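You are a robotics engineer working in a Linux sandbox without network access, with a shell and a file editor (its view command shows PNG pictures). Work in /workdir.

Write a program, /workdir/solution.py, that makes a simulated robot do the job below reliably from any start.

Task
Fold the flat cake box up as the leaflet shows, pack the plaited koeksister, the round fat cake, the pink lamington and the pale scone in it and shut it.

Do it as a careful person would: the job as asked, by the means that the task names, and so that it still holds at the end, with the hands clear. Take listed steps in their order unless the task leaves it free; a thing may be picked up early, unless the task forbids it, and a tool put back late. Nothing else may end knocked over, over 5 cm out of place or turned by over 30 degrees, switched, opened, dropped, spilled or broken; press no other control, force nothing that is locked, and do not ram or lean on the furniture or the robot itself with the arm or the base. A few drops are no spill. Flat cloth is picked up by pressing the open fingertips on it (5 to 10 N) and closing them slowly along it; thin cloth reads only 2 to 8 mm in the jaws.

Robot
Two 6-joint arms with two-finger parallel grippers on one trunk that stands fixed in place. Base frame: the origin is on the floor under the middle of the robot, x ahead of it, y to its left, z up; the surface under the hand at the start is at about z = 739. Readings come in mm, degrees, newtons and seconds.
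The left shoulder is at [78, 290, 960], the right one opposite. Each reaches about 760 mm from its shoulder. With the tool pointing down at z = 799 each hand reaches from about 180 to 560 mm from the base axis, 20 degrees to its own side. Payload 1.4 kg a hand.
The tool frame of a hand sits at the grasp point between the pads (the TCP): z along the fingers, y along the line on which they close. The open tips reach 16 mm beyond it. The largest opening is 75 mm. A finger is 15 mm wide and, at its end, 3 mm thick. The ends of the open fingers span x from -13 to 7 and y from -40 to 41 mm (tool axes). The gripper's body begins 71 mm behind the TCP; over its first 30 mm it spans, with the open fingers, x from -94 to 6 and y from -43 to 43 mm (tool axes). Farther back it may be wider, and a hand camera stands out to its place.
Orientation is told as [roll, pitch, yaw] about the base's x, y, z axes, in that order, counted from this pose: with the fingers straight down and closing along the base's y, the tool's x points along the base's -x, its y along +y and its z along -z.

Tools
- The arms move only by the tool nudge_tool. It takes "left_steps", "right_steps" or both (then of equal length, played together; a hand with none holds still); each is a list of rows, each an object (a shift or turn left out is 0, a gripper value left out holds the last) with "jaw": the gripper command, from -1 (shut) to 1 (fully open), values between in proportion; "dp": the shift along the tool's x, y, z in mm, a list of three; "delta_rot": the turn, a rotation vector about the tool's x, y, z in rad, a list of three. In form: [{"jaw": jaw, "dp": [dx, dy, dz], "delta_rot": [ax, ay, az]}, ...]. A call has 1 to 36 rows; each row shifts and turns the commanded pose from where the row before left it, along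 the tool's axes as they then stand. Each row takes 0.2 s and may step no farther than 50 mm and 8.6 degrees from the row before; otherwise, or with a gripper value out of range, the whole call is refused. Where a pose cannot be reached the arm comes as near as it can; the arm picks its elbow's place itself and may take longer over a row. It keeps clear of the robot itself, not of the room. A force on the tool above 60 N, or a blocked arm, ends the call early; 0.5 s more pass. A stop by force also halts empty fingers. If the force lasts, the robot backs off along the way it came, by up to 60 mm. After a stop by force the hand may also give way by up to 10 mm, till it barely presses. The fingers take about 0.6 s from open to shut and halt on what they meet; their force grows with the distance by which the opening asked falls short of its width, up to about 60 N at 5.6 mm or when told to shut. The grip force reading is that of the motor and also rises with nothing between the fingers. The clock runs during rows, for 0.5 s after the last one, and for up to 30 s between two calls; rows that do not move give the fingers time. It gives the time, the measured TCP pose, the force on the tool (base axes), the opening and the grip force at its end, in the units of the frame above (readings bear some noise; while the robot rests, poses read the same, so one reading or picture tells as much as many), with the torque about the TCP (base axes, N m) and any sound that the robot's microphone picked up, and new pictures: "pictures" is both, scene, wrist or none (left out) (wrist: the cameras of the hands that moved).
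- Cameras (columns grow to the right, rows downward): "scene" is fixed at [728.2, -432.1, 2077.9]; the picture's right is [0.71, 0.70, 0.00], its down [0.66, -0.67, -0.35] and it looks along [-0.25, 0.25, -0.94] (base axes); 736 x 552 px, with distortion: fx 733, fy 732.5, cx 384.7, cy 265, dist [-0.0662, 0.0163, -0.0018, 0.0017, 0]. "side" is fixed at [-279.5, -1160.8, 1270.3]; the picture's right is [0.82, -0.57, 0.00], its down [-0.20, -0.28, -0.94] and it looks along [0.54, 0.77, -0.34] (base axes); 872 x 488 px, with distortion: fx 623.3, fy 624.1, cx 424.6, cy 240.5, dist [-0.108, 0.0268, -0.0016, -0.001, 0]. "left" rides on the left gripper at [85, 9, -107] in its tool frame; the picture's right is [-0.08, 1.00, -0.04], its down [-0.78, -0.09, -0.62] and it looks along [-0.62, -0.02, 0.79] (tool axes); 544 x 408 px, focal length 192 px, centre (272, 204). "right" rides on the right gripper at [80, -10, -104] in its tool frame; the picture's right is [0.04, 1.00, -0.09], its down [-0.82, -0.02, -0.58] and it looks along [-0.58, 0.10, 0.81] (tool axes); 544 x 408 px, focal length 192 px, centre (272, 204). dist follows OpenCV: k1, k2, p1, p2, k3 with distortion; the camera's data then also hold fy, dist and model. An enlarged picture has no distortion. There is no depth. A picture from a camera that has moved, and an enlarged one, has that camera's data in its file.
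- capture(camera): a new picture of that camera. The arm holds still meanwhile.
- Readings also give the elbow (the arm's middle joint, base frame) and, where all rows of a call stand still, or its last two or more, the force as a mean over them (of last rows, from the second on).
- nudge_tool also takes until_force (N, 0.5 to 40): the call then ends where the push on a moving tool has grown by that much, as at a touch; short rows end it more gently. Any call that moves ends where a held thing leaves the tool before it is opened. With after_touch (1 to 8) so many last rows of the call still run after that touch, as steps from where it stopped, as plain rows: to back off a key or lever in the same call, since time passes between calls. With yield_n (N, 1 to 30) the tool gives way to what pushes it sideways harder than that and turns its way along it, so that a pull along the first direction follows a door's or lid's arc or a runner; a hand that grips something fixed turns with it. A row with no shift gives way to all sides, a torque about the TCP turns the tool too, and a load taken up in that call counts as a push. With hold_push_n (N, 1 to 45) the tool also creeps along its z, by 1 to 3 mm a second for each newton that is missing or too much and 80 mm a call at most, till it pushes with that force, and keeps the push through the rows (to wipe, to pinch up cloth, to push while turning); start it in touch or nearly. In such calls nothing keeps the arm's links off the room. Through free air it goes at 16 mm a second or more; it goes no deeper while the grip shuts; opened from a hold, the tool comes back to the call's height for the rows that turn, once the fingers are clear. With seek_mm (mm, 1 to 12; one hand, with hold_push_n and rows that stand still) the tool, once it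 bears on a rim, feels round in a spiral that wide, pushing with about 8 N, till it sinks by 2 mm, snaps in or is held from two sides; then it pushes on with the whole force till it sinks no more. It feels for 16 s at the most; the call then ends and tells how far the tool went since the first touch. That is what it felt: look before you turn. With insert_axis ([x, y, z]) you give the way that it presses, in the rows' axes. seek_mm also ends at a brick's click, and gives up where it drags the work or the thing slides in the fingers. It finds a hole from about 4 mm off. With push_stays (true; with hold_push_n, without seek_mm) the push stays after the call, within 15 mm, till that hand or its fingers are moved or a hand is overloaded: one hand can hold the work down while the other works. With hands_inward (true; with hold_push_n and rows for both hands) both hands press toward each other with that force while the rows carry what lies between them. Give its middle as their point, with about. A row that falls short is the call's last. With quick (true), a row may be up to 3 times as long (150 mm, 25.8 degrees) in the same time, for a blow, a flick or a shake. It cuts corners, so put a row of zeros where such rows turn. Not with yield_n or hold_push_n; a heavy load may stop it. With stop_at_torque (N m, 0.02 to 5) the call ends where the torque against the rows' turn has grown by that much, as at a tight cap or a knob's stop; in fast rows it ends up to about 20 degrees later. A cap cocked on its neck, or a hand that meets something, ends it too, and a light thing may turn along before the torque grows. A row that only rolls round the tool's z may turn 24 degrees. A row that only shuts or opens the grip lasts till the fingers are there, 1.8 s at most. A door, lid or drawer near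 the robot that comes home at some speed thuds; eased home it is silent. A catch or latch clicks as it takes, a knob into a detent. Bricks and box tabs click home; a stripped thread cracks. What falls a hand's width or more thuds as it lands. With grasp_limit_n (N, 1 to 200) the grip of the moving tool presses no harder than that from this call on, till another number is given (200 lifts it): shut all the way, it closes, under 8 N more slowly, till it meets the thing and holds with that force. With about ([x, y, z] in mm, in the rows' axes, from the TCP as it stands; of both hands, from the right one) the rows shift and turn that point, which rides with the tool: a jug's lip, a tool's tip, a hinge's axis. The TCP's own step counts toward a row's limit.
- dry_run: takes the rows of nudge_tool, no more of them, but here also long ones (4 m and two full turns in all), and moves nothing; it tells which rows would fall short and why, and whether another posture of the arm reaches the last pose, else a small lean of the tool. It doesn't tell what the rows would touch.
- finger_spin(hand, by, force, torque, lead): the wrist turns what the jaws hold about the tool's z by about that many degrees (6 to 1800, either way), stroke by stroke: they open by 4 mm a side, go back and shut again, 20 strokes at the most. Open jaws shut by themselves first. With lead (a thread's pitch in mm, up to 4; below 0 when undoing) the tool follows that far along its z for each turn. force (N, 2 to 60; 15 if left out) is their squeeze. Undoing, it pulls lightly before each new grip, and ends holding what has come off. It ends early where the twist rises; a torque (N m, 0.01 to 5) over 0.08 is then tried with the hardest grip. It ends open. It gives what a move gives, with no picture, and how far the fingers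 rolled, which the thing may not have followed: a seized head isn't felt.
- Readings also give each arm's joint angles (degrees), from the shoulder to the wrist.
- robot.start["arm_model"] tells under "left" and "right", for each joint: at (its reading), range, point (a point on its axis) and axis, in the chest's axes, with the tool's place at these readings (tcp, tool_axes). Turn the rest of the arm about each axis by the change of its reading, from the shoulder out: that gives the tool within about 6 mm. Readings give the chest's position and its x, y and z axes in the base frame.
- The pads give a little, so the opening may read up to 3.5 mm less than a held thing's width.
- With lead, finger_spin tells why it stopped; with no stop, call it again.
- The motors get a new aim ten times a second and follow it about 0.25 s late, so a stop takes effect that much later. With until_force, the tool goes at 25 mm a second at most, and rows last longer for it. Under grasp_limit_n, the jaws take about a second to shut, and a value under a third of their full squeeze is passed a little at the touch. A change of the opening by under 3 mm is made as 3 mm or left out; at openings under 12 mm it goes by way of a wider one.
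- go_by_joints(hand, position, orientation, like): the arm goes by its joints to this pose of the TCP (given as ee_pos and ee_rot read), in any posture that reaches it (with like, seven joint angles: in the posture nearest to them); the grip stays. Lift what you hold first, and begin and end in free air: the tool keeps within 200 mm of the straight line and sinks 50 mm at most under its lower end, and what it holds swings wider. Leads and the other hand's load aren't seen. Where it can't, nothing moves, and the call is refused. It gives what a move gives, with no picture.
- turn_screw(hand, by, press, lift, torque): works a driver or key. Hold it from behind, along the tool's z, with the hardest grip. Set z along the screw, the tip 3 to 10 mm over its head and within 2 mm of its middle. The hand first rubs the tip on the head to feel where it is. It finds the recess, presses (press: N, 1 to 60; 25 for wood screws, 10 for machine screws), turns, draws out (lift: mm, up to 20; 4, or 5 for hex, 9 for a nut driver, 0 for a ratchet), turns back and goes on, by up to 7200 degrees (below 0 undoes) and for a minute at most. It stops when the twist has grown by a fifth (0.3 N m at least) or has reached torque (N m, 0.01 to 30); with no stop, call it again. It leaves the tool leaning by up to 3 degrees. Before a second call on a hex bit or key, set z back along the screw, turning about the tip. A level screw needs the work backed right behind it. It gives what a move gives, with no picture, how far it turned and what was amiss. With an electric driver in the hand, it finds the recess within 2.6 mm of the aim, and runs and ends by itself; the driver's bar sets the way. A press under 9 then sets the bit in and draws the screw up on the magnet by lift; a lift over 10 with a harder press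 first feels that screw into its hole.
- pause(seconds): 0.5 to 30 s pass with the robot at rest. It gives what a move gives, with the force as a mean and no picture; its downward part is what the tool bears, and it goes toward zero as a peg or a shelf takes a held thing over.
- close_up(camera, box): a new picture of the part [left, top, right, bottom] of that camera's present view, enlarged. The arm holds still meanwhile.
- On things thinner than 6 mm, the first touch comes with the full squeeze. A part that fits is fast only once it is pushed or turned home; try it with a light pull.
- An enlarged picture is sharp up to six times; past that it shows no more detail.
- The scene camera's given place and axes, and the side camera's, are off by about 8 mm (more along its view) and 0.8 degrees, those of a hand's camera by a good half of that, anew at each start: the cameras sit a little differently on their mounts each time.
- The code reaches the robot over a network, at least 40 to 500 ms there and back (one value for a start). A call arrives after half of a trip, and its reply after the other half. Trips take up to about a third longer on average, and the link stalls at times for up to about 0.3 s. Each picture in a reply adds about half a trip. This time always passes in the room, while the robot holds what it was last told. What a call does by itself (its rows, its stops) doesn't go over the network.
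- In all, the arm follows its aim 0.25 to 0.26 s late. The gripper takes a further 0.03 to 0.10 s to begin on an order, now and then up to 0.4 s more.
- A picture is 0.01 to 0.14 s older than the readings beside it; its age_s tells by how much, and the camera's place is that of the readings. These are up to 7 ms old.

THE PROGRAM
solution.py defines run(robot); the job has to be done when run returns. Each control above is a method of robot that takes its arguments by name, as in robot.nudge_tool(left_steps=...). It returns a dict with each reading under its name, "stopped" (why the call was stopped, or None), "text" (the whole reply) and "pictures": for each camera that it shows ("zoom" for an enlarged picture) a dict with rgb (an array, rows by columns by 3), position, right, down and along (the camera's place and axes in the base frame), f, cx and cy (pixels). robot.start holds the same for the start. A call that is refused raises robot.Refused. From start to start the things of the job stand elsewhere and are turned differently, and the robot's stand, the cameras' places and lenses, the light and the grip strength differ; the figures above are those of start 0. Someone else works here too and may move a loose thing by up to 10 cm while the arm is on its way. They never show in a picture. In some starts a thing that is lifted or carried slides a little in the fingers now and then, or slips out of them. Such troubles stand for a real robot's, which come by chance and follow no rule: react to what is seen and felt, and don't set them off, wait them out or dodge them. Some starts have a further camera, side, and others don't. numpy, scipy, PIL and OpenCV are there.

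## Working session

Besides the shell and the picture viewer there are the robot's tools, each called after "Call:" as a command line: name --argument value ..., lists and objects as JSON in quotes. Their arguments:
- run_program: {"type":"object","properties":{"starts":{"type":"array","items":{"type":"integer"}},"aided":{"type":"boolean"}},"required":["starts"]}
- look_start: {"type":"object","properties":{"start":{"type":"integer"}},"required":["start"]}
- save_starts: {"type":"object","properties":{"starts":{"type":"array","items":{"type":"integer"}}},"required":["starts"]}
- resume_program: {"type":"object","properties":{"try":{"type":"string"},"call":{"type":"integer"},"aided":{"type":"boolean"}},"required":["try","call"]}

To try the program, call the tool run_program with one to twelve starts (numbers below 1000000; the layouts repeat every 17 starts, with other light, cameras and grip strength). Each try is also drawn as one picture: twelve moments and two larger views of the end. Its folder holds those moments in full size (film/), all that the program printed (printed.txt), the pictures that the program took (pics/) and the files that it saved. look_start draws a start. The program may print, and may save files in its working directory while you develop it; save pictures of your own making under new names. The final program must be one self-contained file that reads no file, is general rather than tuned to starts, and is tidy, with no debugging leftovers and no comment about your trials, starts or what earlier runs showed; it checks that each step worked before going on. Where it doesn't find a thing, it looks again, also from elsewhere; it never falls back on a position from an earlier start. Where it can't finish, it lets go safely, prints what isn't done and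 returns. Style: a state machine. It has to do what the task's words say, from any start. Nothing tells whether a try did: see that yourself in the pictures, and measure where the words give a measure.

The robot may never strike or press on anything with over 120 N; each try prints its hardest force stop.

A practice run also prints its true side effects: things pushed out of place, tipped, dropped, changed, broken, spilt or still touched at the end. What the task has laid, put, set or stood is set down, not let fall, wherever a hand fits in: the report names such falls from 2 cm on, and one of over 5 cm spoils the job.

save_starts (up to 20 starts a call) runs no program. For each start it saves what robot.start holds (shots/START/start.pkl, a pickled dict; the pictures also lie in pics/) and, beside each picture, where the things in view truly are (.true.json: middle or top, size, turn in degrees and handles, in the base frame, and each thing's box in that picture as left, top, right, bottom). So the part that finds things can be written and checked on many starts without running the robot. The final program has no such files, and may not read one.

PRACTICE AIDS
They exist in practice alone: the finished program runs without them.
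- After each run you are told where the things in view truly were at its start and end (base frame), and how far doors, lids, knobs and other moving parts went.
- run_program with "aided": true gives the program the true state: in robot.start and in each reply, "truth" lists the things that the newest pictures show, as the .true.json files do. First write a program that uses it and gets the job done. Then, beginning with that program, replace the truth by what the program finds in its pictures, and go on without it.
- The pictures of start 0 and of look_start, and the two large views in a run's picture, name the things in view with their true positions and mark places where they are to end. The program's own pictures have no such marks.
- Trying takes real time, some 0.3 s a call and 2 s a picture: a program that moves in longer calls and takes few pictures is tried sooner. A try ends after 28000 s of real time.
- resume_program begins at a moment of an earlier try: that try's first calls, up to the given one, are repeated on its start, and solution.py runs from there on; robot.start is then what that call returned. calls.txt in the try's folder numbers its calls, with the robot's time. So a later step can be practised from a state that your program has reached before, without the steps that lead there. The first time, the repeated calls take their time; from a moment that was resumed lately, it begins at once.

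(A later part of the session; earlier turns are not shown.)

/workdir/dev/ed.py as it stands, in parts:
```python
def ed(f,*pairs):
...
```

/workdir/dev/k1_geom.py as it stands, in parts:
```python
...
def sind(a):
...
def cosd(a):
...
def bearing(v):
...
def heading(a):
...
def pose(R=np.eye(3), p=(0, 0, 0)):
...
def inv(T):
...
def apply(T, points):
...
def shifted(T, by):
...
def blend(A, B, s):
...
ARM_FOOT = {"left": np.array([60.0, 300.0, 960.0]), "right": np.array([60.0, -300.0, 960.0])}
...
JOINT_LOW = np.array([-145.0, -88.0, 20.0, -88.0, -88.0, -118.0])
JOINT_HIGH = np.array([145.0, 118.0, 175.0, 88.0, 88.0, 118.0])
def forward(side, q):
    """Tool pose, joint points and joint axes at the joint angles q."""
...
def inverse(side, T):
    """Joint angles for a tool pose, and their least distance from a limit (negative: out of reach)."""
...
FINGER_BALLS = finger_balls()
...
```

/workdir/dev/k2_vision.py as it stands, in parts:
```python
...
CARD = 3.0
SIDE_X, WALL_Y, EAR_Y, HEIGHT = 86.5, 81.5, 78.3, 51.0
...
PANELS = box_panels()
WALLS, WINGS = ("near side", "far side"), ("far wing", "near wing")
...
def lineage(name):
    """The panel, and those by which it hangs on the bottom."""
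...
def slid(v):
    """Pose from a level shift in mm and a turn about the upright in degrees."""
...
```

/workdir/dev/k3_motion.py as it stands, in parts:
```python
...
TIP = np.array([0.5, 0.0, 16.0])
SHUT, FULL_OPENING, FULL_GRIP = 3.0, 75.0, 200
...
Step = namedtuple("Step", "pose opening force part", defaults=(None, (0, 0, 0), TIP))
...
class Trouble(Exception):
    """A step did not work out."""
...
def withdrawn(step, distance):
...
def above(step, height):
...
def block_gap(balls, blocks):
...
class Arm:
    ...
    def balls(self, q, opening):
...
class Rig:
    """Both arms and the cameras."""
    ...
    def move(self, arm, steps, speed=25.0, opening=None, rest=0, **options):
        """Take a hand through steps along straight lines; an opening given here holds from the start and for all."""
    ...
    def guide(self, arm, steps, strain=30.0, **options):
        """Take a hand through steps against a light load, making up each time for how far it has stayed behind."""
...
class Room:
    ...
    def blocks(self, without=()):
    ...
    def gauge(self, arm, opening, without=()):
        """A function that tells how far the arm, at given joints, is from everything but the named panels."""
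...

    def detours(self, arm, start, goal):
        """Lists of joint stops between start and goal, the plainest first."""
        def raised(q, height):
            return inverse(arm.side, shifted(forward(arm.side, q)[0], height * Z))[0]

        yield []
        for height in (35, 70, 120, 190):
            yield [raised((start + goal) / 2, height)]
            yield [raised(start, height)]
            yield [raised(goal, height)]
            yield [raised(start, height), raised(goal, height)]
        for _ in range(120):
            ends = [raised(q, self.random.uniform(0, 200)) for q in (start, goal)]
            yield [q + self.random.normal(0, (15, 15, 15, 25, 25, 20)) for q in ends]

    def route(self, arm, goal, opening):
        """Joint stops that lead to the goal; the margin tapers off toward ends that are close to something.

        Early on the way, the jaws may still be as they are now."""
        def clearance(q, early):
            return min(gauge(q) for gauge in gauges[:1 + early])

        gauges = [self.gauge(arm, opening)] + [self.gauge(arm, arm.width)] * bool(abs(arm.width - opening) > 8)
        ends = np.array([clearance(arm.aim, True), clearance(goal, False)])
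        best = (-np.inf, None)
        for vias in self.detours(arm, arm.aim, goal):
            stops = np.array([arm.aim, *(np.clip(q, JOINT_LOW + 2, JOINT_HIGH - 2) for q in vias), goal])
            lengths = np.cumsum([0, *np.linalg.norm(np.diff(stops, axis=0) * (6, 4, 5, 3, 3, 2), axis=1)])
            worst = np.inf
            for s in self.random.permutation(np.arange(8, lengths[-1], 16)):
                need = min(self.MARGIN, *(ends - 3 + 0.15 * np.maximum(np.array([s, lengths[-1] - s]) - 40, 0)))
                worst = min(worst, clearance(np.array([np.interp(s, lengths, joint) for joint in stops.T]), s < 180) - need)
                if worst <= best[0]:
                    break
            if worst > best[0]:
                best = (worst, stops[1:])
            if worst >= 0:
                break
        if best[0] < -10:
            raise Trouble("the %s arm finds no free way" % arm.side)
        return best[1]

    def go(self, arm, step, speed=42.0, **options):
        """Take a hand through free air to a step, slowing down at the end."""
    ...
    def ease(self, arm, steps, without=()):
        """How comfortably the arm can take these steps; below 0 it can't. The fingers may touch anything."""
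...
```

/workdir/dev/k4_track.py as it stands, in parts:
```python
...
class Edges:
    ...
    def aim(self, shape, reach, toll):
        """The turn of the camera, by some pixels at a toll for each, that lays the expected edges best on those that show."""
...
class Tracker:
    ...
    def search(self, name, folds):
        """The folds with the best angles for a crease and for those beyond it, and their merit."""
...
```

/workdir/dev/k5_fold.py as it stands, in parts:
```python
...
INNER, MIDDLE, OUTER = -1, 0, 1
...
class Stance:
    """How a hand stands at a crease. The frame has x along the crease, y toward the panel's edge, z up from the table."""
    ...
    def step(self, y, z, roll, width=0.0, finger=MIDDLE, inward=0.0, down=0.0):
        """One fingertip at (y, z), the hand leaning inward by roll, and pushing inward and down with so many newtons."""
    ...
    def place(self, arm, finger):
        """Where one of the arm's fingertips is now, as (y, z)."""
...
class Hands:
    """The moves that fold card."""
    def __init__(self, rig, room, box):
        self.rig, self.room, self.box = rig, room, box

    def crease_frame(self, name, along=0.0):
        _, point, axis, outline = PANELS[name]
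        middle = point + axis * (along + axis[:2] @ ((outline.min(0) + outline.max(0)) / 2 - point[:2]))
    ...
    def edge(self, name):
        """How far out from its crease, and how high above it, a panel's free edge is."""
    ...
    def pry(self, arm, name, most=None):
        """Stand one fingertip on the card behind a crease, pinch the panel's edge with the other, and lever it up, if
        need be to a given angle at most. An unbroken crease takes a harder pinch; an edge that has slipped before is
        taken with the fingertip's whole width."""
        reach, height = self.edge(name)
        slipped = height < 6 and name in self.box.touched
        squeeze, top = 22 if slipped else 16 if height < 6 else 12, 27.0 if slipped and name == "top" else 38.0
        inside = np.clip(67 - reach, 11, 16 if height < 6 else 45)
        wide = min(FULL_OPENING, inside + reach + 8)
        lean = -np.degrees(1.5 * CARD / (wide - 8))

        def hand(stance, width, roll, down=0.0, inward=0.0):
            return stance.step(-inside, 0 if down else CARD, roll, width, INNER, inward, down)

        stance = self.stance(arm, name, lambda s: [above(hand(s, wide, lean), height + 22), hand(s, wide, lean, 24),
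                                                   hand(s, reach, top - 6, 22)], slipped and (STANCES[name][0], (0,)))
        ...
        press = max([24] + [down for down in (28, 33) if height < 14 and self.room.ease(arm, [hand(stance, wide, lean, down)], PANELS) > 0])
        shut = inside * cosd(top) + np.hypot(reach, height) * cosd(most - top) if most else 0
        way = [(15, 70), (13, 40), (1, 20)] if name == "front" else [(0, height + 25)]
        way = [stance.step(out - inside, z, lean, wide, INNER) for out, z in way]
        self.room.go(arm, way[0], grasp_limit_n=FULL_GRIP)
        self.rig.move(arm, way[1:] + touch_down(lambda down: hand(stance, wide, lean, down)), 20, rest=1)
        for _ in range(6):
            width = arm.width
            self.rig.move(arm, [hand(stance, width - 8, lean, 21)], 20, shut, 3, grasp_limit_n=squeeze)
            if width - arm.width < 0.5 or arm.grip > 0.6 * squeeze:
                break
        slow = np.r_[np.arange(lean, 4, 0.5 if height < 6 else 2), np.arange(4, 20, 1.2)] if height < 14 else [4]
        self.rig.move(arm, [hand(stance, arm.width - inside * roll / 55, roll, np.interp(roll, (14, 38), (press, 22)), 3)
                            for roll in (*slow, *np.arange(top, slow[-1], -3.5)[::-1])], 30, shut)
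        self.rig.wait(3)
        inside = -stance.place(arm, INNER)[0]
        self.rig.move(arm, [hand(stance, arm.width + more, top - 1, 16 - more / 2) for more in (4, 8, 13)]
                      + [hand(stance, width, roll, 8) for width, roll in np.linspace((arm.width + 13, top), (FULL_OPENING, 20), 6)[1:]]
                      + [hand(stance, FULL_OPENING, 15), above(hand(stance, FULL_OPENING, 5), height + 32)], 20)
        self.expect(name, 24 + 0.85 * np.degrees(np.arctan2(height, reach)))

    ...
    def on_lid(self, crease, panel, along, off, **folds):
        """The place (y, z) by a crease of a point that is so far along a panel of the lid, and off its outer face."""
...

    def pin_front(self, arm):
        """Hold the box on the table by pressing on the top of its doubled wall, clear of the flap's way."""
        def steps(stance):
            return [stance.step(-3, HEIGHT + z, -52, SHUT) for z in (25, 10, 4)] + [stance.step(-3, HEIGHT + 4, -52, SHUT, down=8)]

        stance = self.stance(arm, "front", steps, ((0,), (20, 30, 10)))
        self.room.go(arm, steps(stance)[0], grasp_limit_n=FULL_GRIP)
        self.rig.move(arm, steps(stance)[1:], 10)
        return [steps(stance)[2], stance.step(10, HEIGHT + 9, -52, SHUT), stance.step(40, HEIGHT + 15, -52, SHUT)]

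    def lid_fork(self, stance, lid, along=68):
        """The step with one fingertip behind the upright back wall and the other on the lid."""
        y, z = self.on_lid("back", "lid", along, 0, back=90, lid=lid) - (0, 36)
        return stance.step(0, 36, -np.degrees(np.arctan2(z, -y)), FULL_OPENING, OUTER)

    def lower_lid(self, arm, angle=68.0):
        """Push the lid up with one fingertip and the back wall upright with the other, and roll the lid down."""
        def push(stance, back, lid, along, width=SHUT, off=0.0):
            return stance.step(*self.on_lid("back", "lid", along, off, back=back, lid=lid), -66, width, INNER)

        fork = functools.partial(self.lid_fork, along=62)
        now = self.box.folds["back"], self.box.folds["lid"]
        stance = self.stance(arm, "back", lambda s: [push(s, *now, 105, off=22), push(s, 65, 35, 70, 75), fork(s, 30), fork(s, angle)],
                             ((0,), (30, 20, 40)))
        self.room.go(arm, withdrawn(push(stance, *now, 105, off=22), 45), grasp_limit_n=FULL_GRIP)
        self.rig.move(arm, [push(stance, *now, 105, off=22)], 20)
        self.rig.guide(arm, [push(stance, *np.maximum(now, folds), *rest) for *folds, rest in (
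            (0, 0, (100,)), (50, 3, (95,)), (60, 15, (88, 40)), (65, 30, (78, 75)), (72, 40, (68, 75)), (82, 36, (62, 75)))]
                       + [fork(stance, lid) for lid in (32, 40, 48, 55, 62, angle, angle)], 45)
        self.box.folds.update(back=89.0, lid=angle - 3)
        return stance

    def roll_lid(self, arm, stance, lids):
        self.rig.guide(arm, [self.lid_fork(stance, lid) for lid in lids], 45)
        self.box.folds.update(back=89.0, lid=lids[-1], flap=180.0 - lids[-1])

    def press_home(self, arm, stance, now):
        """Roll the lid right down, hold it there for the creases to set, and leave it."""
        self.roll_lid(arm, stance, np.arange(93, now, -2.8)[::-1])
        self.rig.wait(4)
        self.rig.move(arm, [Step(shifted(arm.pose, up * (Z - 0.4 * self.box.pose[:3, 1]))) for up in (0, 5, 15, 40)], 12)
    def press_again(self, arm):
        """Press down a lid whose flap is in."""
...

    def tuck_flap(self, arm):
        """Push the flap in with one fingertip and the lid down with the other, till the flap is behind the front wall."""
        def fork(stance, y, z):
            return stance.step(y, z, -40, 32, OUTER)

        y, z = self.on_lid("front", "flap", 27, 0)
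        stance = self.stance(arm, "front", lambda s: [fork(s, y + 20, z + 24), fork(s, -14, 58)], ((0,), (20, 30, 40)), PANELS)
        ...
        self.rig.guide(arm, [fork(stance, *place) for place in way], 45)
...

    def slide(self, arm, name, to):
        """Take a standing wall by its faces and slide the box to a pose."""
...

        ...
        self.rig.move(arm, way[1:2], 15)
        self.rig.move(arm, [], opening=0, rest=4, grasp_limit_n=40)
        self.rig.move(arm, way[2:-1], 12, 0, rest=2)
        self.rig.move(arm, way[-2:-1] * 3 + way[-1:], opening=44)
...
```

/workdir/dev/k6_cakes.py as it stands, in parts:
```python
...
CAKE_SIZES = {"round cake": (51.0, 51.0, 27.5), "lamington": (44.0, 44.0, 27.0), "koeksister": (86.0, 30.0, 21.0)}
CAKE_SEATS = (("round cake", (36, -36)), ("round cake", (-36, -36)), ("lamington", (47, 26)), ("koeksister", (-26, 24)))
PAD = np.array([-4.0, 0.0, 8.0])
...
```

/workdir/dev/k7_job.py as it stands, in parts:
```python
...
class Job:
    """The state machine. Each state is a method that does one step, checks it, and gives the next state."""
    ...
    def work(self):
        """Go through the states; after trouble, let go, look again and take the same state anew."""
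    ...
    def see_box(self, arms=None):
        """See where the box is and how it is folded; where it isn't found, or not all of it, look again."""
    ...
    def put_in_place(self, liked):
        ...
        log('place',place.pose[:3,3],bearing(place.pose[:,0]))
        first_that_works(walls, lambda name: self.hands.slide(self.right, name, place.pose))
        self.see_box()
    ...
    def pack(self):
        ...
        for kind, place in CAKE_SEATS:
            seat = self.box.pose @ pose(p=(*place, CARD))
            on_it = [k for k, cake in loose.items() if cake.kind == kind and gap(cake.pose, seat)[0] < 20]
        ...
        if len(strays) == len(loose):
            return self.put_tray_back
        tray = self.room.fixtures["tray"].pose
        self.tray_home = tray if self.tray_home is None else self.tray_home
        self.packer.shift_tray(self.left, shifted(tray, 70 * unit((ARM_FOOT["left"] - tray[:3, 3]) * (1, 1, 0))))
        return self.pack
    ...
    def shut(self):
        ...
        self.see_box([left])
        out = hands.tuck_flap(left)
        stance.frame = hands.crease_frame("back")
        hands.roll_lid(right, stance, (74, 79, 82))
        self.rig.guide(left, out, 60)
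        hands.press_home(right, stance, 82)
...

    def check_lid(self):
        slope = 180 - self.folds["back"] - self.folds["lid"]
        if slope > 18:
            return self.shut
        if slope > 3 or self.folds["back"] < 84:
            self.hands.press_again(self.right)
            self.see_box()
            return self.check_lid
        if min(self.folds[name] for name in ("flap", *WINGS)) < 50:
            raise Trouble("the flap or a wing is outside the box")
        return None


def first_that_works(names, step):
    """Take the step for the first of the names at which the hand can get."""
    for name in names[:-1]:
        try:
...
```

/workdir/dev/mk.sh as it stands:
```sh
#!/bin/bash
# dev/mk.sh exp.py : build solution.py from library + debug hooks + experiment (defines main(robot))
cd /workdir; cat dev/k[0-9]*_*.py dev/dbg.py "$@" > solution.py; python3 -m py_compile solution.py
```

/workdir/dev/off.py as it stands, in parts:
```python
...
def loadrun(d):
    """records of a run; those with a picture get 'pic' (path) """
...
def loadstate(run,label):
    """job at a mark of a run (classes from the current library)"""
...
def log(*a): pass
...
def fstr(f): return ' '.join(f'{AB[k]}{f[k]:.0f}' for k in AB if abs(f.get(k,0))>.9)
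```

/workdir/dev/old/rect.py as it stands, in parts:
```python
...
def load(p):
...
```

```bash
cd /workdir; cat > /tmp/s3.py <<'E'
exec(open('/workdir/dev/off.py').read())
for d in sorted(glob.glob('/workdir/runs/07[04]_*')):
    L=open(d+'/log.txt').read().split('\n')
    i=[k for k,l in enumerate(L) if l.startswith('== put_tray_back ')]
    if not i: continue
    ks=[k for k in range(i[0],len(L)-1) if L[k].startswith('stance front') and ' w3' in L[k+1] and re.search(r'w3[123]',L[k+1])]
    if not ks: continue
    n=int(L[ks[0]+1].split()[0][1:]);R={r['n']:r for r in pickle.load(open(d+'/rec.pkl','rb'))}
    look=R[n-1]['look'];B0=look['got'][0];W=look['W']
    s=d[14:].ljust(15)+f"err{apply(inv(B0),look['true'][0][:3,3])[1]:5.1f} r0{apply(inv(B0)@R[n]['arms']['right']['pose'],TIP)[1:].round()}"
    for m in (n+5,n+6,n+7):
        r=R[m];T=r['truth'];f=lambda k:T['flat cake box '+k]['now']
        dr=apply(inv(B0)@r['arms']['right']['pose'],TIP)-apply(inv(B0)@R[n]['arms']['right']['pose'],TIP)
        s+=f" | dr{dr[1]:5.1f} box{apply(inv(B0)@W,T['flat cake box']['centre'])[1]:5.1f} l{apply(inv(B0)@r['arms']['left']['pose'],TIP)[1:].round()} L{f('lid'):.0f} Fl{f('lid flap'):.0f}"
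    print(s)
E
python3 /tmp/s3.py
```

```text
070_start1     err -0.2 r0[-53.  61.] | dr -0.6 box -0.2 l[57. 95.] L69 Fl92 | dr -0.7 box -0.2 l[57. 93.] L70 Fl92 | dr -1.2 box -0.2 l[56. 85.] L74 Fl94
070_start11    err  0.4 r0[-52.  60.] | dr -1.3 box  0.4 l[58. 95.] L71 Fl88 | dr -1.5 box  0.4 l[55. 91.] L72 Fl95 | dr -1.9 box  0.4 l[55. 85.] L75 Fl96
070_start13    err -2.1 r0[-54.  60.] | dr -1.4 box -1.1 l[58. 94.] L72 Fl87 | dr -2.0 box -1.1 l[53. 91.] L73 Fl96 | dr -2.0 box -1.1 l[55. 86.] L75 Fl95
070_start2     err -0.3 r0[-53.  61.] | dr -1.3 box -0.3 l[57. 94.] L71 Fl90 | dr -2.0 box -0.3 l[55. 91.] L73 Fl93 | dr -2.0 box -0.3 l[56. 84.] L76 Fl93
070_start3     err  1.0 r0[-51.  61.] | dr -0.2 box  1.0 l[57. 94.] L68 Fl96 | dr -0.4 box  1.0 l[57. 91.] L70 Fl96 | dr -0.8 box  1.0 l[57. 83.] L74 Fl97
070_start4     err  0.7 r0[-52.  62.] | dr -0.4 box  0.7 l[57. 93.] L70 Fl98 | dr -0.4 box  0.7 l[55. 91.] L70 Fl104 | dr -0.5 box  0.7 l[56. 85.] L73 Fl104
070_start5     err -2.1 r0[-55.  61.] | dr -1.4 box -2.1 l[58. 93.] L72 Fl83 | dr -2.3 box -2.1 l[55. 90.] L74 Fl90 | dr -2.4 box -2.1 l[55. 85.] L76 Fl91
070_start7     err  0.0 r0[-52.  61.] | dr -0.3 box  0.0 l[58. 94.] L69 Fl93 | dr -0.5 box  0.0 l[56. 92.] L70 Fl96 | dr -1.2 box  0.0 l[55. 85.] L74 Fl98
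070_start8     err  0.6 r0[-52.  61.] | dr -0.0 box  0.6 l[57. 93.] L68 Fl95 | dr -0.2 box  0.6 l[56. 90.] L70 Fl98 | dr -1.1 box  0.6 l[56. 85.] L73 Fl100
070_start9     err -0.3 r0[-52.  61.] | dr -0.3 box -0.3 l[57. 95.] L69 Fl94 | dr -0.6 box -0.3 l[55. 94.] L70 Fl97 | dr -0.8 box -0.3 l[56. 85.] L74 Fl98
074_start10    err  1.4 r0[-52.  63.] | dr -0.9 box  1.4 l[59. 95.] L70 Fl90 | dr -1.0 box  1.4 l[54. 89.] L72 Fl102 | dr -1.0 box  1.4 l[55. 86.] L73 Fl103
074_start1020  err  1.0 r0[-51.  60.] | dr -0.3 box  1.0 l[57. 95.] L69 Fl92 | dr -0.6 box  1.0 l[55. 92.] L70 Fl95 | dr -1.2 box  1.0 l[54. 85.] L75 Fl100
074_start14    err -0.4 r0[-52.  62.] | dr -2.1 box  0.6 l[59. 93.] L74 Fl83 | dr -2.3 box  0.6 l[59. 91.] L75 Fl84 | dr -2.4 box -0.4 l[52. 83.] L77 Fl101
074_start15    err -0.1 r0[-53.  61.] | dr -1.1 box  0.9 l[59. 95.] L71 Fl84 | dr -2.3 box  0.9 l[58. 89.] L75 Fl85 | dr -2.3 box  0.9 l[54. 83.] L77 Fl98
074_start16    err -0.4 r0[-52.  63.] | dr -3.0 box -0.4 l[59. 96.] L73 Fl83 | dr -3.4 box -0.4 l[53. 93.] L74 Fl95 | dr -3.4 box -1.4 l[56. 83.] L77 Fl94
074_start3     err  1.0 r0[-57.  62.] | dr -0.5 box -0.0 l[56. 96.] L73 Fl84 | dr -0.7 box -1.0 l[57. 90.] L75 Fl85 | dr -2.2 box -3.1 l[56. 85.] L76 Fl86
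074_start4321  err -1.4 r0[-61.  60.] | dr -1.0 box -6.2 l[56. 97.] L73 Fl77 | dr -1.3 box -6.2 l[55. 93.] L74 Fl78 | dr -1.5 box -7.2 l[56. 85.] L77 Fl78
074_start6     err  0.0 r0[-54.  62.] | dr -0.6 box -0.9 l[58. 94.] L69 Fl87 | dr -1.7 box -0.9 l[56. 92.] L72 Fl88 | dr -1.8 box -0.9 l[55. 83.] L76 Fl93
074_start7     err -4.4 r0[-57.  60.] | dr -1.0 box -4.4 l[56. 95.] L70 Fl83 | dr -1.7 box -4.4 l[56. 91.] L73 Fl83 | dr -2.1 box -4.4 l[56. 83.] L77 Fl84
```

```bash
cd /workdir; cat > /tmp/s4.py <<'E'
exec(open('/workdir/dev/off.py').read())
R={r['n']:r for r in loadrun('074:10')}
print([l for l in R[555]['text'].split('\n') if 'reach' in l])
for n in (554,555):
  for k in ('q','aim'):
    q=R[n]['arms']['right'][k];print(n,k,q,(forward('right',q)[1][4]-ARM_FOOT['right'])@heading(q[0]))
print(JOINT_LOW,JOINT_HIGH)
job=loadstate('074:10','put_tray_back')
for k in ('q','aim'): setattr(job.left,k,R[554]['arms']['left'][k])
job.left.width=3
st=job.room.route(job.right,R[567]['arms']['right']['aim'],3.0);print(st)
st=np.r_[[job.right.aim],st]
for a,b in zip(st,st[1:]):
    print([int((forward('right',q)[1][4]-ARM_FOOT['right'])@heading(q[0])) for q in np.linspace(a,b,8)])
g=job.room.gauge(job.right,3.0)
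print([int(g(q)) for q in np.linspace(st[0],st[-1],20)])
E
python3 /tmp/s4.py
```

```text
["right hand out of reach, approached as far as the arm can: row 6 (row 6: the arm can't take that pose from this posture; short by 10.0 mm and 1.0 degrees)"]
554 q [-12.85 -35.51 118.61  73.13 -22.71 -42.65] 132.52167640040435
554 aim [-13.38 -35.67 119.05  72.93 -22.78 -42.87] 132.2339429812734
555 q [  8.32 -44.08  81.33  78.21 -12.48 -20.35] 3.714316239478212
555 aim [-45.06  47.36 100.75  53.18 -67.8  -35.79] 367.71041192796974
[-145.  -88.   20.  -88.  -88. -118.] [145. 118. 175.  88.  88. 118.]
[[-21.81 -14.23  53.    86.    10.66  -4.93]
 [-75.36  34.82  98.77  80.36 -52.27  -7.71]
 [-39.96  43.52 108.57  42.18 -68.95 -28.2 ]]
[132, 137, 141, 141, 139, 136, 130, 122]
[122, 194, 254, 302, 336, 354, 358, 348]
[348, 349, 351, 352, 352, 352, 352, 351]
[141, 142, 143, 136, 125, 114, 102, 92, 81, 70, 61, 52, 42, 26, 11, -3, -8, -7, -6, 0]
```

```bash
cd /workdir; cat dev/ed.py; cat > /tmp/e1.py <<'E'
exec(open('/workdir/dev/ed.py').read())
ed('k3', ('    def detours(self','    def route('), '''    def detours(self, arm, start, goal):
        """Lists of joint stops between start and goal, the plainest first; the wrist keeps off the first joint's axis."""
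        def raised(q, height, back=0):
            T = forward(arm.side, q)[0]
            return inverse(arm.side, shifted(T, height * Z - back * T[:3, 2] * (1, 1, 0)))[0]

        yield []
        for height in (35, 70, 120, 190):
            yield [raised((start + goal) / 2, height)]
            yield [raised(start, height)]
            yield [raised(goal, height)]
            yield [raised(start, height), raised(goal, height)]
            yield [raised(goal, 0, height)]
            yield [raised(goal, height, height), raised(goal, 0, height)]
        for _ in range(150):
            stops = [raised(q, self.random.uniform(0, 200)) + self.random.normal(0, (15, 15, 15, 25, 25, 20)) for q in (start, goal)]
            if all((forward(arm.side, q)[1][4] - ARM_FOOT[arm.side]) @ heading(q[0]) > 90 for q in stops):
                yield stops

''')
ed('k6', '''CAKE_SEATS = (("round cake", (36, -36)), ("round cake", (-36, -36)), ("lamington", (47, 26)), ("koeksister", (-26, 24)))''',
 '''# The seats leave room along the walls for the lid's wings and flap.
CAKE_SEATS = (("round cake", (35, -38, 0)), ("round cake", (-35, -38, 0)), ("lamington", (37, 25, 0)), ("koeksister", (-30, 21, -45)))''')
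ed('k7', 'seat = self.box.pose @ pose(p=(*place, CARD))', 'seat = self.box.pose @ shifted(slid(place), CARD * Z)',
'''                return self.put_tray_back
        return self.shut
''','''                return self.put_tray_back
        self.see_box()
        return self.shut
''',
'''        out = hands.tuck_flap(left)
        stance.frame = hands.crease_frame("back")
''','''        stance.frame = hands.crease_frame("back")
        out = hands.tuck_flap(left, np.clip(stance.place(right, OUTER)[0], -2, 12))
''',
('    def check_lid(self):','\n\ndef first_that'), '''    def check_lid(self):
        """The lid springs open unless its wings and flap are inside the box."""
        slope = 180 - self.folds["back"] - self.folds["lid"]
        if slope > 18:
            return self.shut
        if slope > 3 or self.folds["back"] < 84:
            self.hands.press_again(self.right)
            self.see_box()
            return self.check_lid
        return None
''')
ed('k5', '''        self.rig, self.room, self.box = rig, room, box

    def crease_frame''','''        self.rig, self.room, self.box = rig, room, box
        self.slick = False

    def crease_frame''',
('        need be to a given angle at most.','        inside = np.clip(67'), '''        need be to a given angle at most. An edge that has slipped is taken with the fingertip's whole width, and by turns
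        pinched harder, or, as slick pads need it, pinched less and pushed by the arm."""
        reach, height = self.edge(name)
        slipped = self.box.touched.count(name) if height < 6 else 0
        self.slick |= slipped > 1
        squeeze, push = (22, 3) if slipped % 2 else (11, 7) if self.slick else (16 if height < 6 else 12, 3)
        top = 27.0 if slipped and name == "top" else 38.0
''',
'''            self.rig.move(arm, [hand(stance, width - 8, lean, 21)], 20, shut, 3, grasp_limit_n=squeeze)''',
'''            self.rig.move(arm, [hand(stance, width - 8, lean, *((press, push) if push > 3 else (21,)))], 20, shut, 3, grasp_limit_n=squeeze)''',
'np.interp(roll, (14, 38), (press, 22)), 3)','np.interp(roll, (14, 38), (press, 22)), push)',
('    def pin_front(self','    def roll_lid('), '''    def pin_front(self, arm):
        """Hold the box on the table, clear of the flap's way: one fingertip finds the doubled wall's face, the other presses
        on its ridge. Gives the steps that let it go again."""
        def hand(stance, y, z, down=0.0):
            return stance.step(y, HEIGHT + z, -68, 18, INNER, down=down)

        way = (25, 16), (4, 10), (-7, 10), (-7, CARD), (-7, CARD, 8)
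        stance = self.stance(arm, "front", lambda s: [hand(s, *place) for place in way], ((0,), (20, 10, 30)))
        self.room.go(arm, hand(stance, *way[0]), grasp_limit_n=FULL_GRIP)
        self.rig.guide(arm, [hand(stance, *place) for place in way[1:3]])
        self.rig.move(arm, [hand(stance, *place) for place in way[3:]], 10)
        if stance.place(arm, INNER)[1] < HEIGHT - 7:
            raise Trouble("the fingertip isn't on the front wall")
        return [hand(stance, *place) for place in ((-7, CARD), (-2, 10), (40, 15))]

    def lid_fork(self, stance, lid, along=68, back=90, off=0.0):
        """The step with one fingertip behind the back wall and the other on the lid."""
        low = self.on_lid("back", "back", 34.5, -CARD / 2, back=back)
        y, z = self.on_lid("back", "lid", along, 0, back=back, lid=lid) - low
        return stance.step(low[0] + off, low[1], -min(76, bearing((-y, z))), FULL_OPENING, OUTER)

    def lower_lid(self, arm, angle=68.0):
        """Push the lid up with one fingertip and the back wall upright with the other, and only then roll the lid down."""
        def push(stance, back, lid, along, width=SHUT, off=0.0):
            back, lid = np.maximum(now, (back, lid))
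            return stance.step(*self.on_lid("back", "lid", along, off, back=back, lid=lid), -66, width, INNER)

        def steps(stance):
            if now[1] < 25:
                way = [withdrawn(push(stance, 0, 0, 105, off=22), 45), push(stance, 0, 0, 105, off=22)] + [push(stance, *row) for row in (
                    (0, 0, 100), (50, 3, 95), (60, 15, 88, 40), (65, 30, 78, 75), (72, 40, 68, 75), (82, 36, 62, 75))]
            else:
                way = ([fork(stance, first, back=58, off=off) for off in (55, 35, 22, 10)]
                       + [fork(stance, first, back=back) for back in (58, 66, 74, 82)])
            return way + [fork(stance, lid) for lid in (*np.linspace(first, angle, 6), angle)]

        fork = functools.partial(self.lid_fork, along=62)
        now = self.box.folds["back"], self.box.folds["lid"]
        first = np.clip(now[1] - 4, 32, 48)
        stance = self.stance(arm, "back", lambda s: steps(s)[1::2], ((0,), (30, 20, 40)))
        way = steps(stance)
        self.room.go(arm, way[0], grasp_limit_n=FULL_GRIP)
        self.rig.move(arm, way[1:2], 20)
        self.rig.guide(arm, way[2:], 45)
        self.box.folds.update(back=89.0, lid=angle - 3)
        return stance

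''',
('    def tuck_flap(self','    def slide('), '''    def tuck_flap(self, arm, slack):
        """Push the flap in with one fingertip and the lid down with the other, till the flap is behind the front wall; where it
        lands on that wall, push it in deeper. The lid can give way backward by slack. Gives the steps that leave it."""
        def fork(stance, y, z):
            return stance.step(y, z, -40, 32, OUTER)

        start = self.on_lid("front", "flap", 27, 0)
        stance = self.stance(arm, "front", lambda s: [fork(s, *start + (20, 24)), fork(s, -20, 58)], ((0,), (20, 30, 40)), PANELS)
        self.room.go(arm, fork(stance, *start + (20, 24)), grasp_limit_n=FULL_GRIP)
        way = [start + (5, 6), *np.linspace(start, (-18 - slack, 87), 5)[1:-1]]
        for y in np.array([-18, -24, -30]) - slack:
            self.rig.guide(arm, [fork(stance, *place) for place in (*way, (y, 87), (y, 81), (y + 0.5, 73), (y + 2, 65), (y + 4, 58))], 45)
            if stance.place(arm, OUTER)[1] < 64.5:
                return [fork(stance, *place) for place in ((y + 9, 58), (-3, 58), (5, 60), (35, 75))]
            way = [(y + 2, 75), (y, 87)]
        raise Trouble("the flap doesn't go in")

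''')
E
python3 /tmp/e1.py; dev/mk.sh dev/x5.py; grep -n "def bearing" -A3 dev/k1_geom.py; python3 /tmp/s4.py | tail -7
```

```text
def ed(f,*pairs):
    import glob
    p=glob.glob(f'/workdir/dev/{f}*.py')[0];s=open(p).read()
    for a,b in zip(pairs[::2],pairs[1::2]):
        if isinstance(a,tuple): i=s.index(a[0]);a=s[i:s.index(a[1],i+1) if a[1] else len(s)]
        assert s.count(a)==1,(s.count(a),a)
        s=s.replace(a,b)
    open(p,'w').write(s)
37:def bearing(v):
38-    return np.degrees(np.arctan2(v[1], v[0]))
39-
40-
[[  1.84  -2.63  60.33  86.   -86.   -65.39]
 [-57.5   39.2   78.81  50.28 -35.65 -18.15]
 [-39.96  43.52 108.57  42.18 -68.95 -28.2 ]]
[132, 146, 160, 174, 188, 201, 214, 226]
[226, 275, 319, 358, 390, 416, 435, 446]
[446, 437, 427, 415, 401, 385, 369, 351]
[141, 142, 143, 136, 125, 114, 102, 92, 81, 70, 61, 52, 42, 26, 11, -3, -8, -7, -6, 0]
```

```bash
cd /workdir; cat >> /tmp/s4.py <<'E'
goal=st[-1]
for k,v in zip(range(19),job.room.detours(job.right,st[0],goal)):
    s=np.array([st[0],*(np.clip(q,JOINT_LOW+2,JOINT_HIGH-2) for q in v),goal]);print(k,[[int(g(q)) for q in np.linspace(a,b,9)] for a,b in zip(s,s[1:])])
b=job.right.balls(goal,3.)
print({k:(int(block_gap(b,[v])),int(np.argmin([block_gap(x[None],[v]) for x in b]))) for k,v in {**job.room.fixtures,**job.box.blocks()}.items()},len(b),len(FINGER_BALLS))
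E
python3 /tmp/s4.py | tail -20
```

```text
0 [[141, 142, 116, 90, 65, 44, 7, -10, 0]]
1 [[141, 145, 149, 142, 133, 123, 114, 105, 96], [96, 80, 66, 44, 21, -1, -6, -6, 0]]
2 [[141, 145, 149, 153, 157, 161, 166, 168, 168], [168, 166, 135, 105, 77, 50, 10, -8, 0]]
3 [[141, 144, 123, 100, 78, 58, 31, -1, -7], [-7, -7, -6, -6, -6, -5, -5, -2, 0]]
4 [[141, 145, 149, 153, 157, 161, 166, 168, 168], [168, 168, 142, 115, 90, 67, 35, 0, -7], [-7, -7, -6, -6, -6, -5, -5, -2, 0]]
5 [[141, 143, 118, 90, 62, 35, 4, -4, 18], [18, 16, 14, 12, 10, 7, 5, 2, 0]]
6 [[141, 142, 125, 101, 76, 51, 27, -4, -2], [-2, -2, -2, 0, 3, 7, 10, 14, 18], [18, 16, 14, 12, 10, 7, 5, 2, 0]]
7 [[141, 148, 155, 154, 149, 144, 139, 134, 129], [129, 108, 86, 62, 35, 8, -6, -6, 0]]
8 [[141, 150, 158, 167, 168, 168, 168, 168, 168], [168, 168, 156, 122, 91, 56, 13, -8, 0]]
9 [[141, 144, 131, 111, 92, 75, 55, 27, 0], [0, -5, -6, -7, -6, -6, -5, -5, 0]]
10 [[141, 150, 158, 167, 168, 168, 168, 168, 168], [168, 168, 168, 143, 117, 92, 64, 31, 0], [0, -5, -6, -7, -6, -6, -5, -5, 0]]
11 [[141, 142, 120, 92, 62, 33, -1, 5, 15], [15, 20, 25, 24, 20, 16, 11, 5, 0]]
12 [[141, 142, 134, 114, 93, 70, 45, 20, 19], [19, 20, 19, 17, 16, 16, 16, 16, 15], [15, 20, 25, 24, 20, 16, 11, 5, 0]]
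13 [[141, 153, 166, 168, 168, 168, 168, 168, 168], [168, 147, 116, 85, 54, 22, -5, -7, 0]]
14 [[141, 160, 168, 168, 168, 168, 168, 168, 168], [168, 168, 168, 146, 101, 57, 14, -7, 0]]
15 [[141, 145, 141, 128, 114, 101, 88, 69, 48], [48, 33, 18, 3, -5, -5, -6, -6, 0]]
16 [[141, 160, 168, 168, 168, 168, 168, 168, 168], [168, 168, 168, 168, 156, 128, 101, 75, 48], [48, 33, 18, 3, -5, -5, -6, -6, 0]]
17 [[141, 142, 123, 96, 63, 31, 18, 5, -10], [-10, 0, 8, 16, 25, 28, 20, 10, 0]]
18 [[141, 148, 138, 119, 98, 79, 67, 62, 26], [26, 18, 10, 4, 0, -1, -4, -7, -10], [-10, 0, 8, 16, 25, 28, 20, 10, 0]]
{'wall': (662, 255), 'tray': (506, 0), 'leaflet': (253, 179), 1: (176, 0), 2: (241, 0), 3: (234, 0), 0: (177, 0), 'bottom': (162, 0), 'front': (309, 0), 'top': (304, 0), 'inner': (303, 0), 'back': (111, 0), 'lid': (0, 68), 'flap': (0, 68), 'far side': (183, 3), 'near side': (164, 0), 'far front ear': (318, 0), 'near front ear': (311, 0), 'far back ear': (158, 0), 'near back ear': (151, 0), 'far wing': (69, 82), 'near wing': (37, 75)} 263 97
```

```bash
cd /workdir; cat > /tmp/s5.py <<'E'
exec(open('/workdir/dev/off.py').read())
for r,m in (('074:10','shut3'),('074:7','shut2'),('074:4321','shut2')):
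  job=loadstate(r,m);H=job.hands;box=job.box;to=list(job.places.values())[0].pose
  print(r,box.pose[:2,3],bearing(box.pose[:,0]),to[:2,3],fstr(box.folds))
  for arm in (job.right,job.left):
   for name in (*WALLS,'front'):
    def steps(stance):
        angle=box.folds[name];held=np.clip(angle,85,90)
        hold, carried = (stance.step(-3.4 if name == "front" else 36 * cosd(fold), 38 * sind(angle), held - 90, 44) for fold in (angle, held))
        way = [Step(blend(box.pose, to, s) @ inv(box.pose) @ carried.pose, 44) for s in (0.33, 0.67, 1)]
        return [above(hold, 45), hold, *way, above(way[-1], 45)]
    res=[]
    for along,p,b in itertools.product((0,-30,30,-52,52),(30,20,10,0,-10),(0,180)):
        st=steps(Stance(H.crease_frame(name,along),b,p));mv=[n for n in PANELS if name in lineage(n)]
        res.append((int(min(job.room.ease(arm,st[:2],mv),job.room.ease(arm,st,PANELS))),int(job.room.ease(arm,st,mv)),along,p,b))
    print('  ',arm.side,name,sorted(res)[::-1][:3])
E
python3 /tmp/s5.py
```

```text
074:10 [428.62 -63.63] 7.227634394060944 [ 417.91 -132.34] nS90 fS91 nFE84 fFE81 nBE90 fBE87 F89 T91 I88 B49 L45 nW97 fW101 Fl65
   right near side [(-1, -7, 52, 0, 180), (-3, -21, 52, 10, 180), (-6, -12, 30, -10, 180)]
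   right far side [(5, -65, -52, -10, 180), (3, -59, -52, 0, 180), (0, -66, -30, 10, 180)]
   right front [(24, 24, 0, 30, 180), (24, 20, 0, 20, 180), (22, 4, -52, 20, 180)]
   left near side [(23, -10, 52, 20, 0), (23, -10, 30, 30, 0), (23, -23, 52, 10, 0)]
   left far side [(-120, -120, -52, 30, 180), (-122, -122, -52, -10, 0), (-132, -132, -30, 30, 180)]
   left front [(25, 24, 0, 30, 180), (24, 20, 0, 20, 180), (23, 4, -52, 30, 180)]
074:7 [ 411.89 -101.46] 3.3669317348052217 [ 411.91 -121.15] nS89 fS88 nFE87 fFE86 nBE88 fBE90 F89 T82 I106 B53 L50 nW99 fW100 Fl59
   right near side [(-3, -12, 52, -10, 180), (-9, -9, -30, -10, 180), (-11, -11, 0, 10, 180)]
   right far side [(8, -17, 30, -10, 0), (7, -6, 0, 10, 0), (4, -25, 30, 0, 0)]
   right front [(25, 7, -52, 20, 180), (25, 7, -52, 0, 180), (23, 7, -52, 10, 180)]
   left near side [(13, 13, 52, 30, 0), (-6, -6, 30, 30, 0), (-7, -7, 52, 20, 0)]
   left far side [(-109, -109, -52, 30, 180), (-112, -112, -52, -10, 0), (-121, -121, -30, 30, 180)]
   left front [(23, 7, -52, 10, 180), (21, 7, -52, 20, 180), (20, 7, -52, 0, 180)]
074:4321 [430.6  -61.45] 7.423779672837703 [ 427.73 -120.18] nS90 fS89 nFE96 fFE83 nBE91 fBE86 F89 T81 I98 B50 L46 nW89 fW101 Fl59
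   right near side [(4, -29, 52, 0, 180), (0, -27, 30, -10, 180), (-15, -37, 52, 10, 180)]
   right far side [(5, -62, 52, -10, 0), (3, -66, 30, 10, 0), (2, -65, -52, -10, 180)]
   right front [(22, 19, 0, 30, 180), (22, 15, 0, 20, 180), (22, 11, 0, 10, 180)]
   left near side [(22, 0, 52, 20, 0), (22, -1, 30, 30, 0), (22, -26, 30, 20, 0)]
   left far side [(-129, -129, -52, 30, 180), (-132, -132, -52, -10, 0), (-140, -140, -30, 30, 180)]
   left front [(22, 19, 0, 30, 180), (22, 15, 0, 20, 180), (22, 9, -30, 20, 180)]
```

```bash
cd /workdir; cat > /tmp/e2.py <<'E'
exec(open('/workdir/dev/ed.py').read())
ed('k7','first_that_works(walls, lambda name','first_that_works(walls + ["front"] * bool(self.folds["lid"] > 25), lambda name')
ed('k5','''        self.rig.move(arm, [], opening=0, rest=4, grasp_limit_n=40)
        self.rig.move(arm, way[2:-1]''','''        self.rig.move(arm, [], opening=0, rest=4, grasp_limit_n=14 if name == "front" else 40)
        self.rig.move(arm, way[2:-1]''')
E
python3 /tmp/e2.py; cat > dev/x7.py <<'E'
def main(robot):
    global job
    if _STATE: job.look_over=getattr(job,job.next)
    else: job=Job(robot);job.variant=int(abs(robot.start['left_ee_pos'][0])*10)%4
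    log('VARIANT',job.variant);job.count={};job.work()
STOP=None
_tf=Hands.tuck_flap
def _tuck(self,arm,slack):
    v,job.variant=job.variant,0
    if v==1: raise Trouble('FORCED')
    r=_tf(self,arm,slack)
    if v==2: raise Trouble('FORCED')
    return r
Hands.tuck_flap=_tuck
E
dev/mk.sh dev/x7.py; cat > /tmp/s6.py <<'E'
# dry test of the shut moves on a kinematic stand-in
exec(open('/workdir/dev/off.py').read())
class Dummy:
    class Refused(Exception): pass
def call(self,tool,**kw):
    for a in self.arms.values():
        a.q=a.aim.copy();a.reading=forward(a.side,a.q)[0];a.width=a.opening
    return dict(stopped=None,text='')
Rig.call=call
for r,m in (('074:10','put_tray_back'),('074:7','shut3')):
    job=loadstate(r,m);job.hands.slick=False;job.see_box=lambda *a:None;job.put_in_place=lambda *a:False
    t=time.time();print(job.shut(),time.time()-t)
job=loadstate('074:55555','fold_sides8');job.hands.slick=False;job.hands.pry(job.right,'far side');print(job.hands.slick)
E
python3 /tmp/s6.py
```

```text
Traceback (most recent call last):
  File "/tmp/s6.py", line 12, in <module>
    t=time.time();print(job.shut(),time.time()-t)
                        ~~~~~~~~^^
  File "/workdir/dev/k7_job.py", line 278, in shut
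    out = hands.pin_front(left)
  File "/workdir/dev/k5_fold.py", line 318, in pin_front
    raise Trouble("the fingertip isn't on the front wall")
Trouble: the fingertip isn't on the front wall
```

```bash
cd /workdir; sed -i 's/^Rig.call=call/Rig.call=call\n_a=Arm.aim_at;Arm.aim_at=lambda s,st:_a(s,Step(st.pose))/' /tmp/s6.py; cp /tmp/s6.py dev/dry.py; python3 dev/dry.py
```

```text
<bound method Job.check_lid of <__main__.Job object at 0x7f163431c1a0>> 0.7919654846191406
<bound method Job.check_lid of <__main__.Job object at 0x7f16343df110>> 0.6345429420471191
True
```

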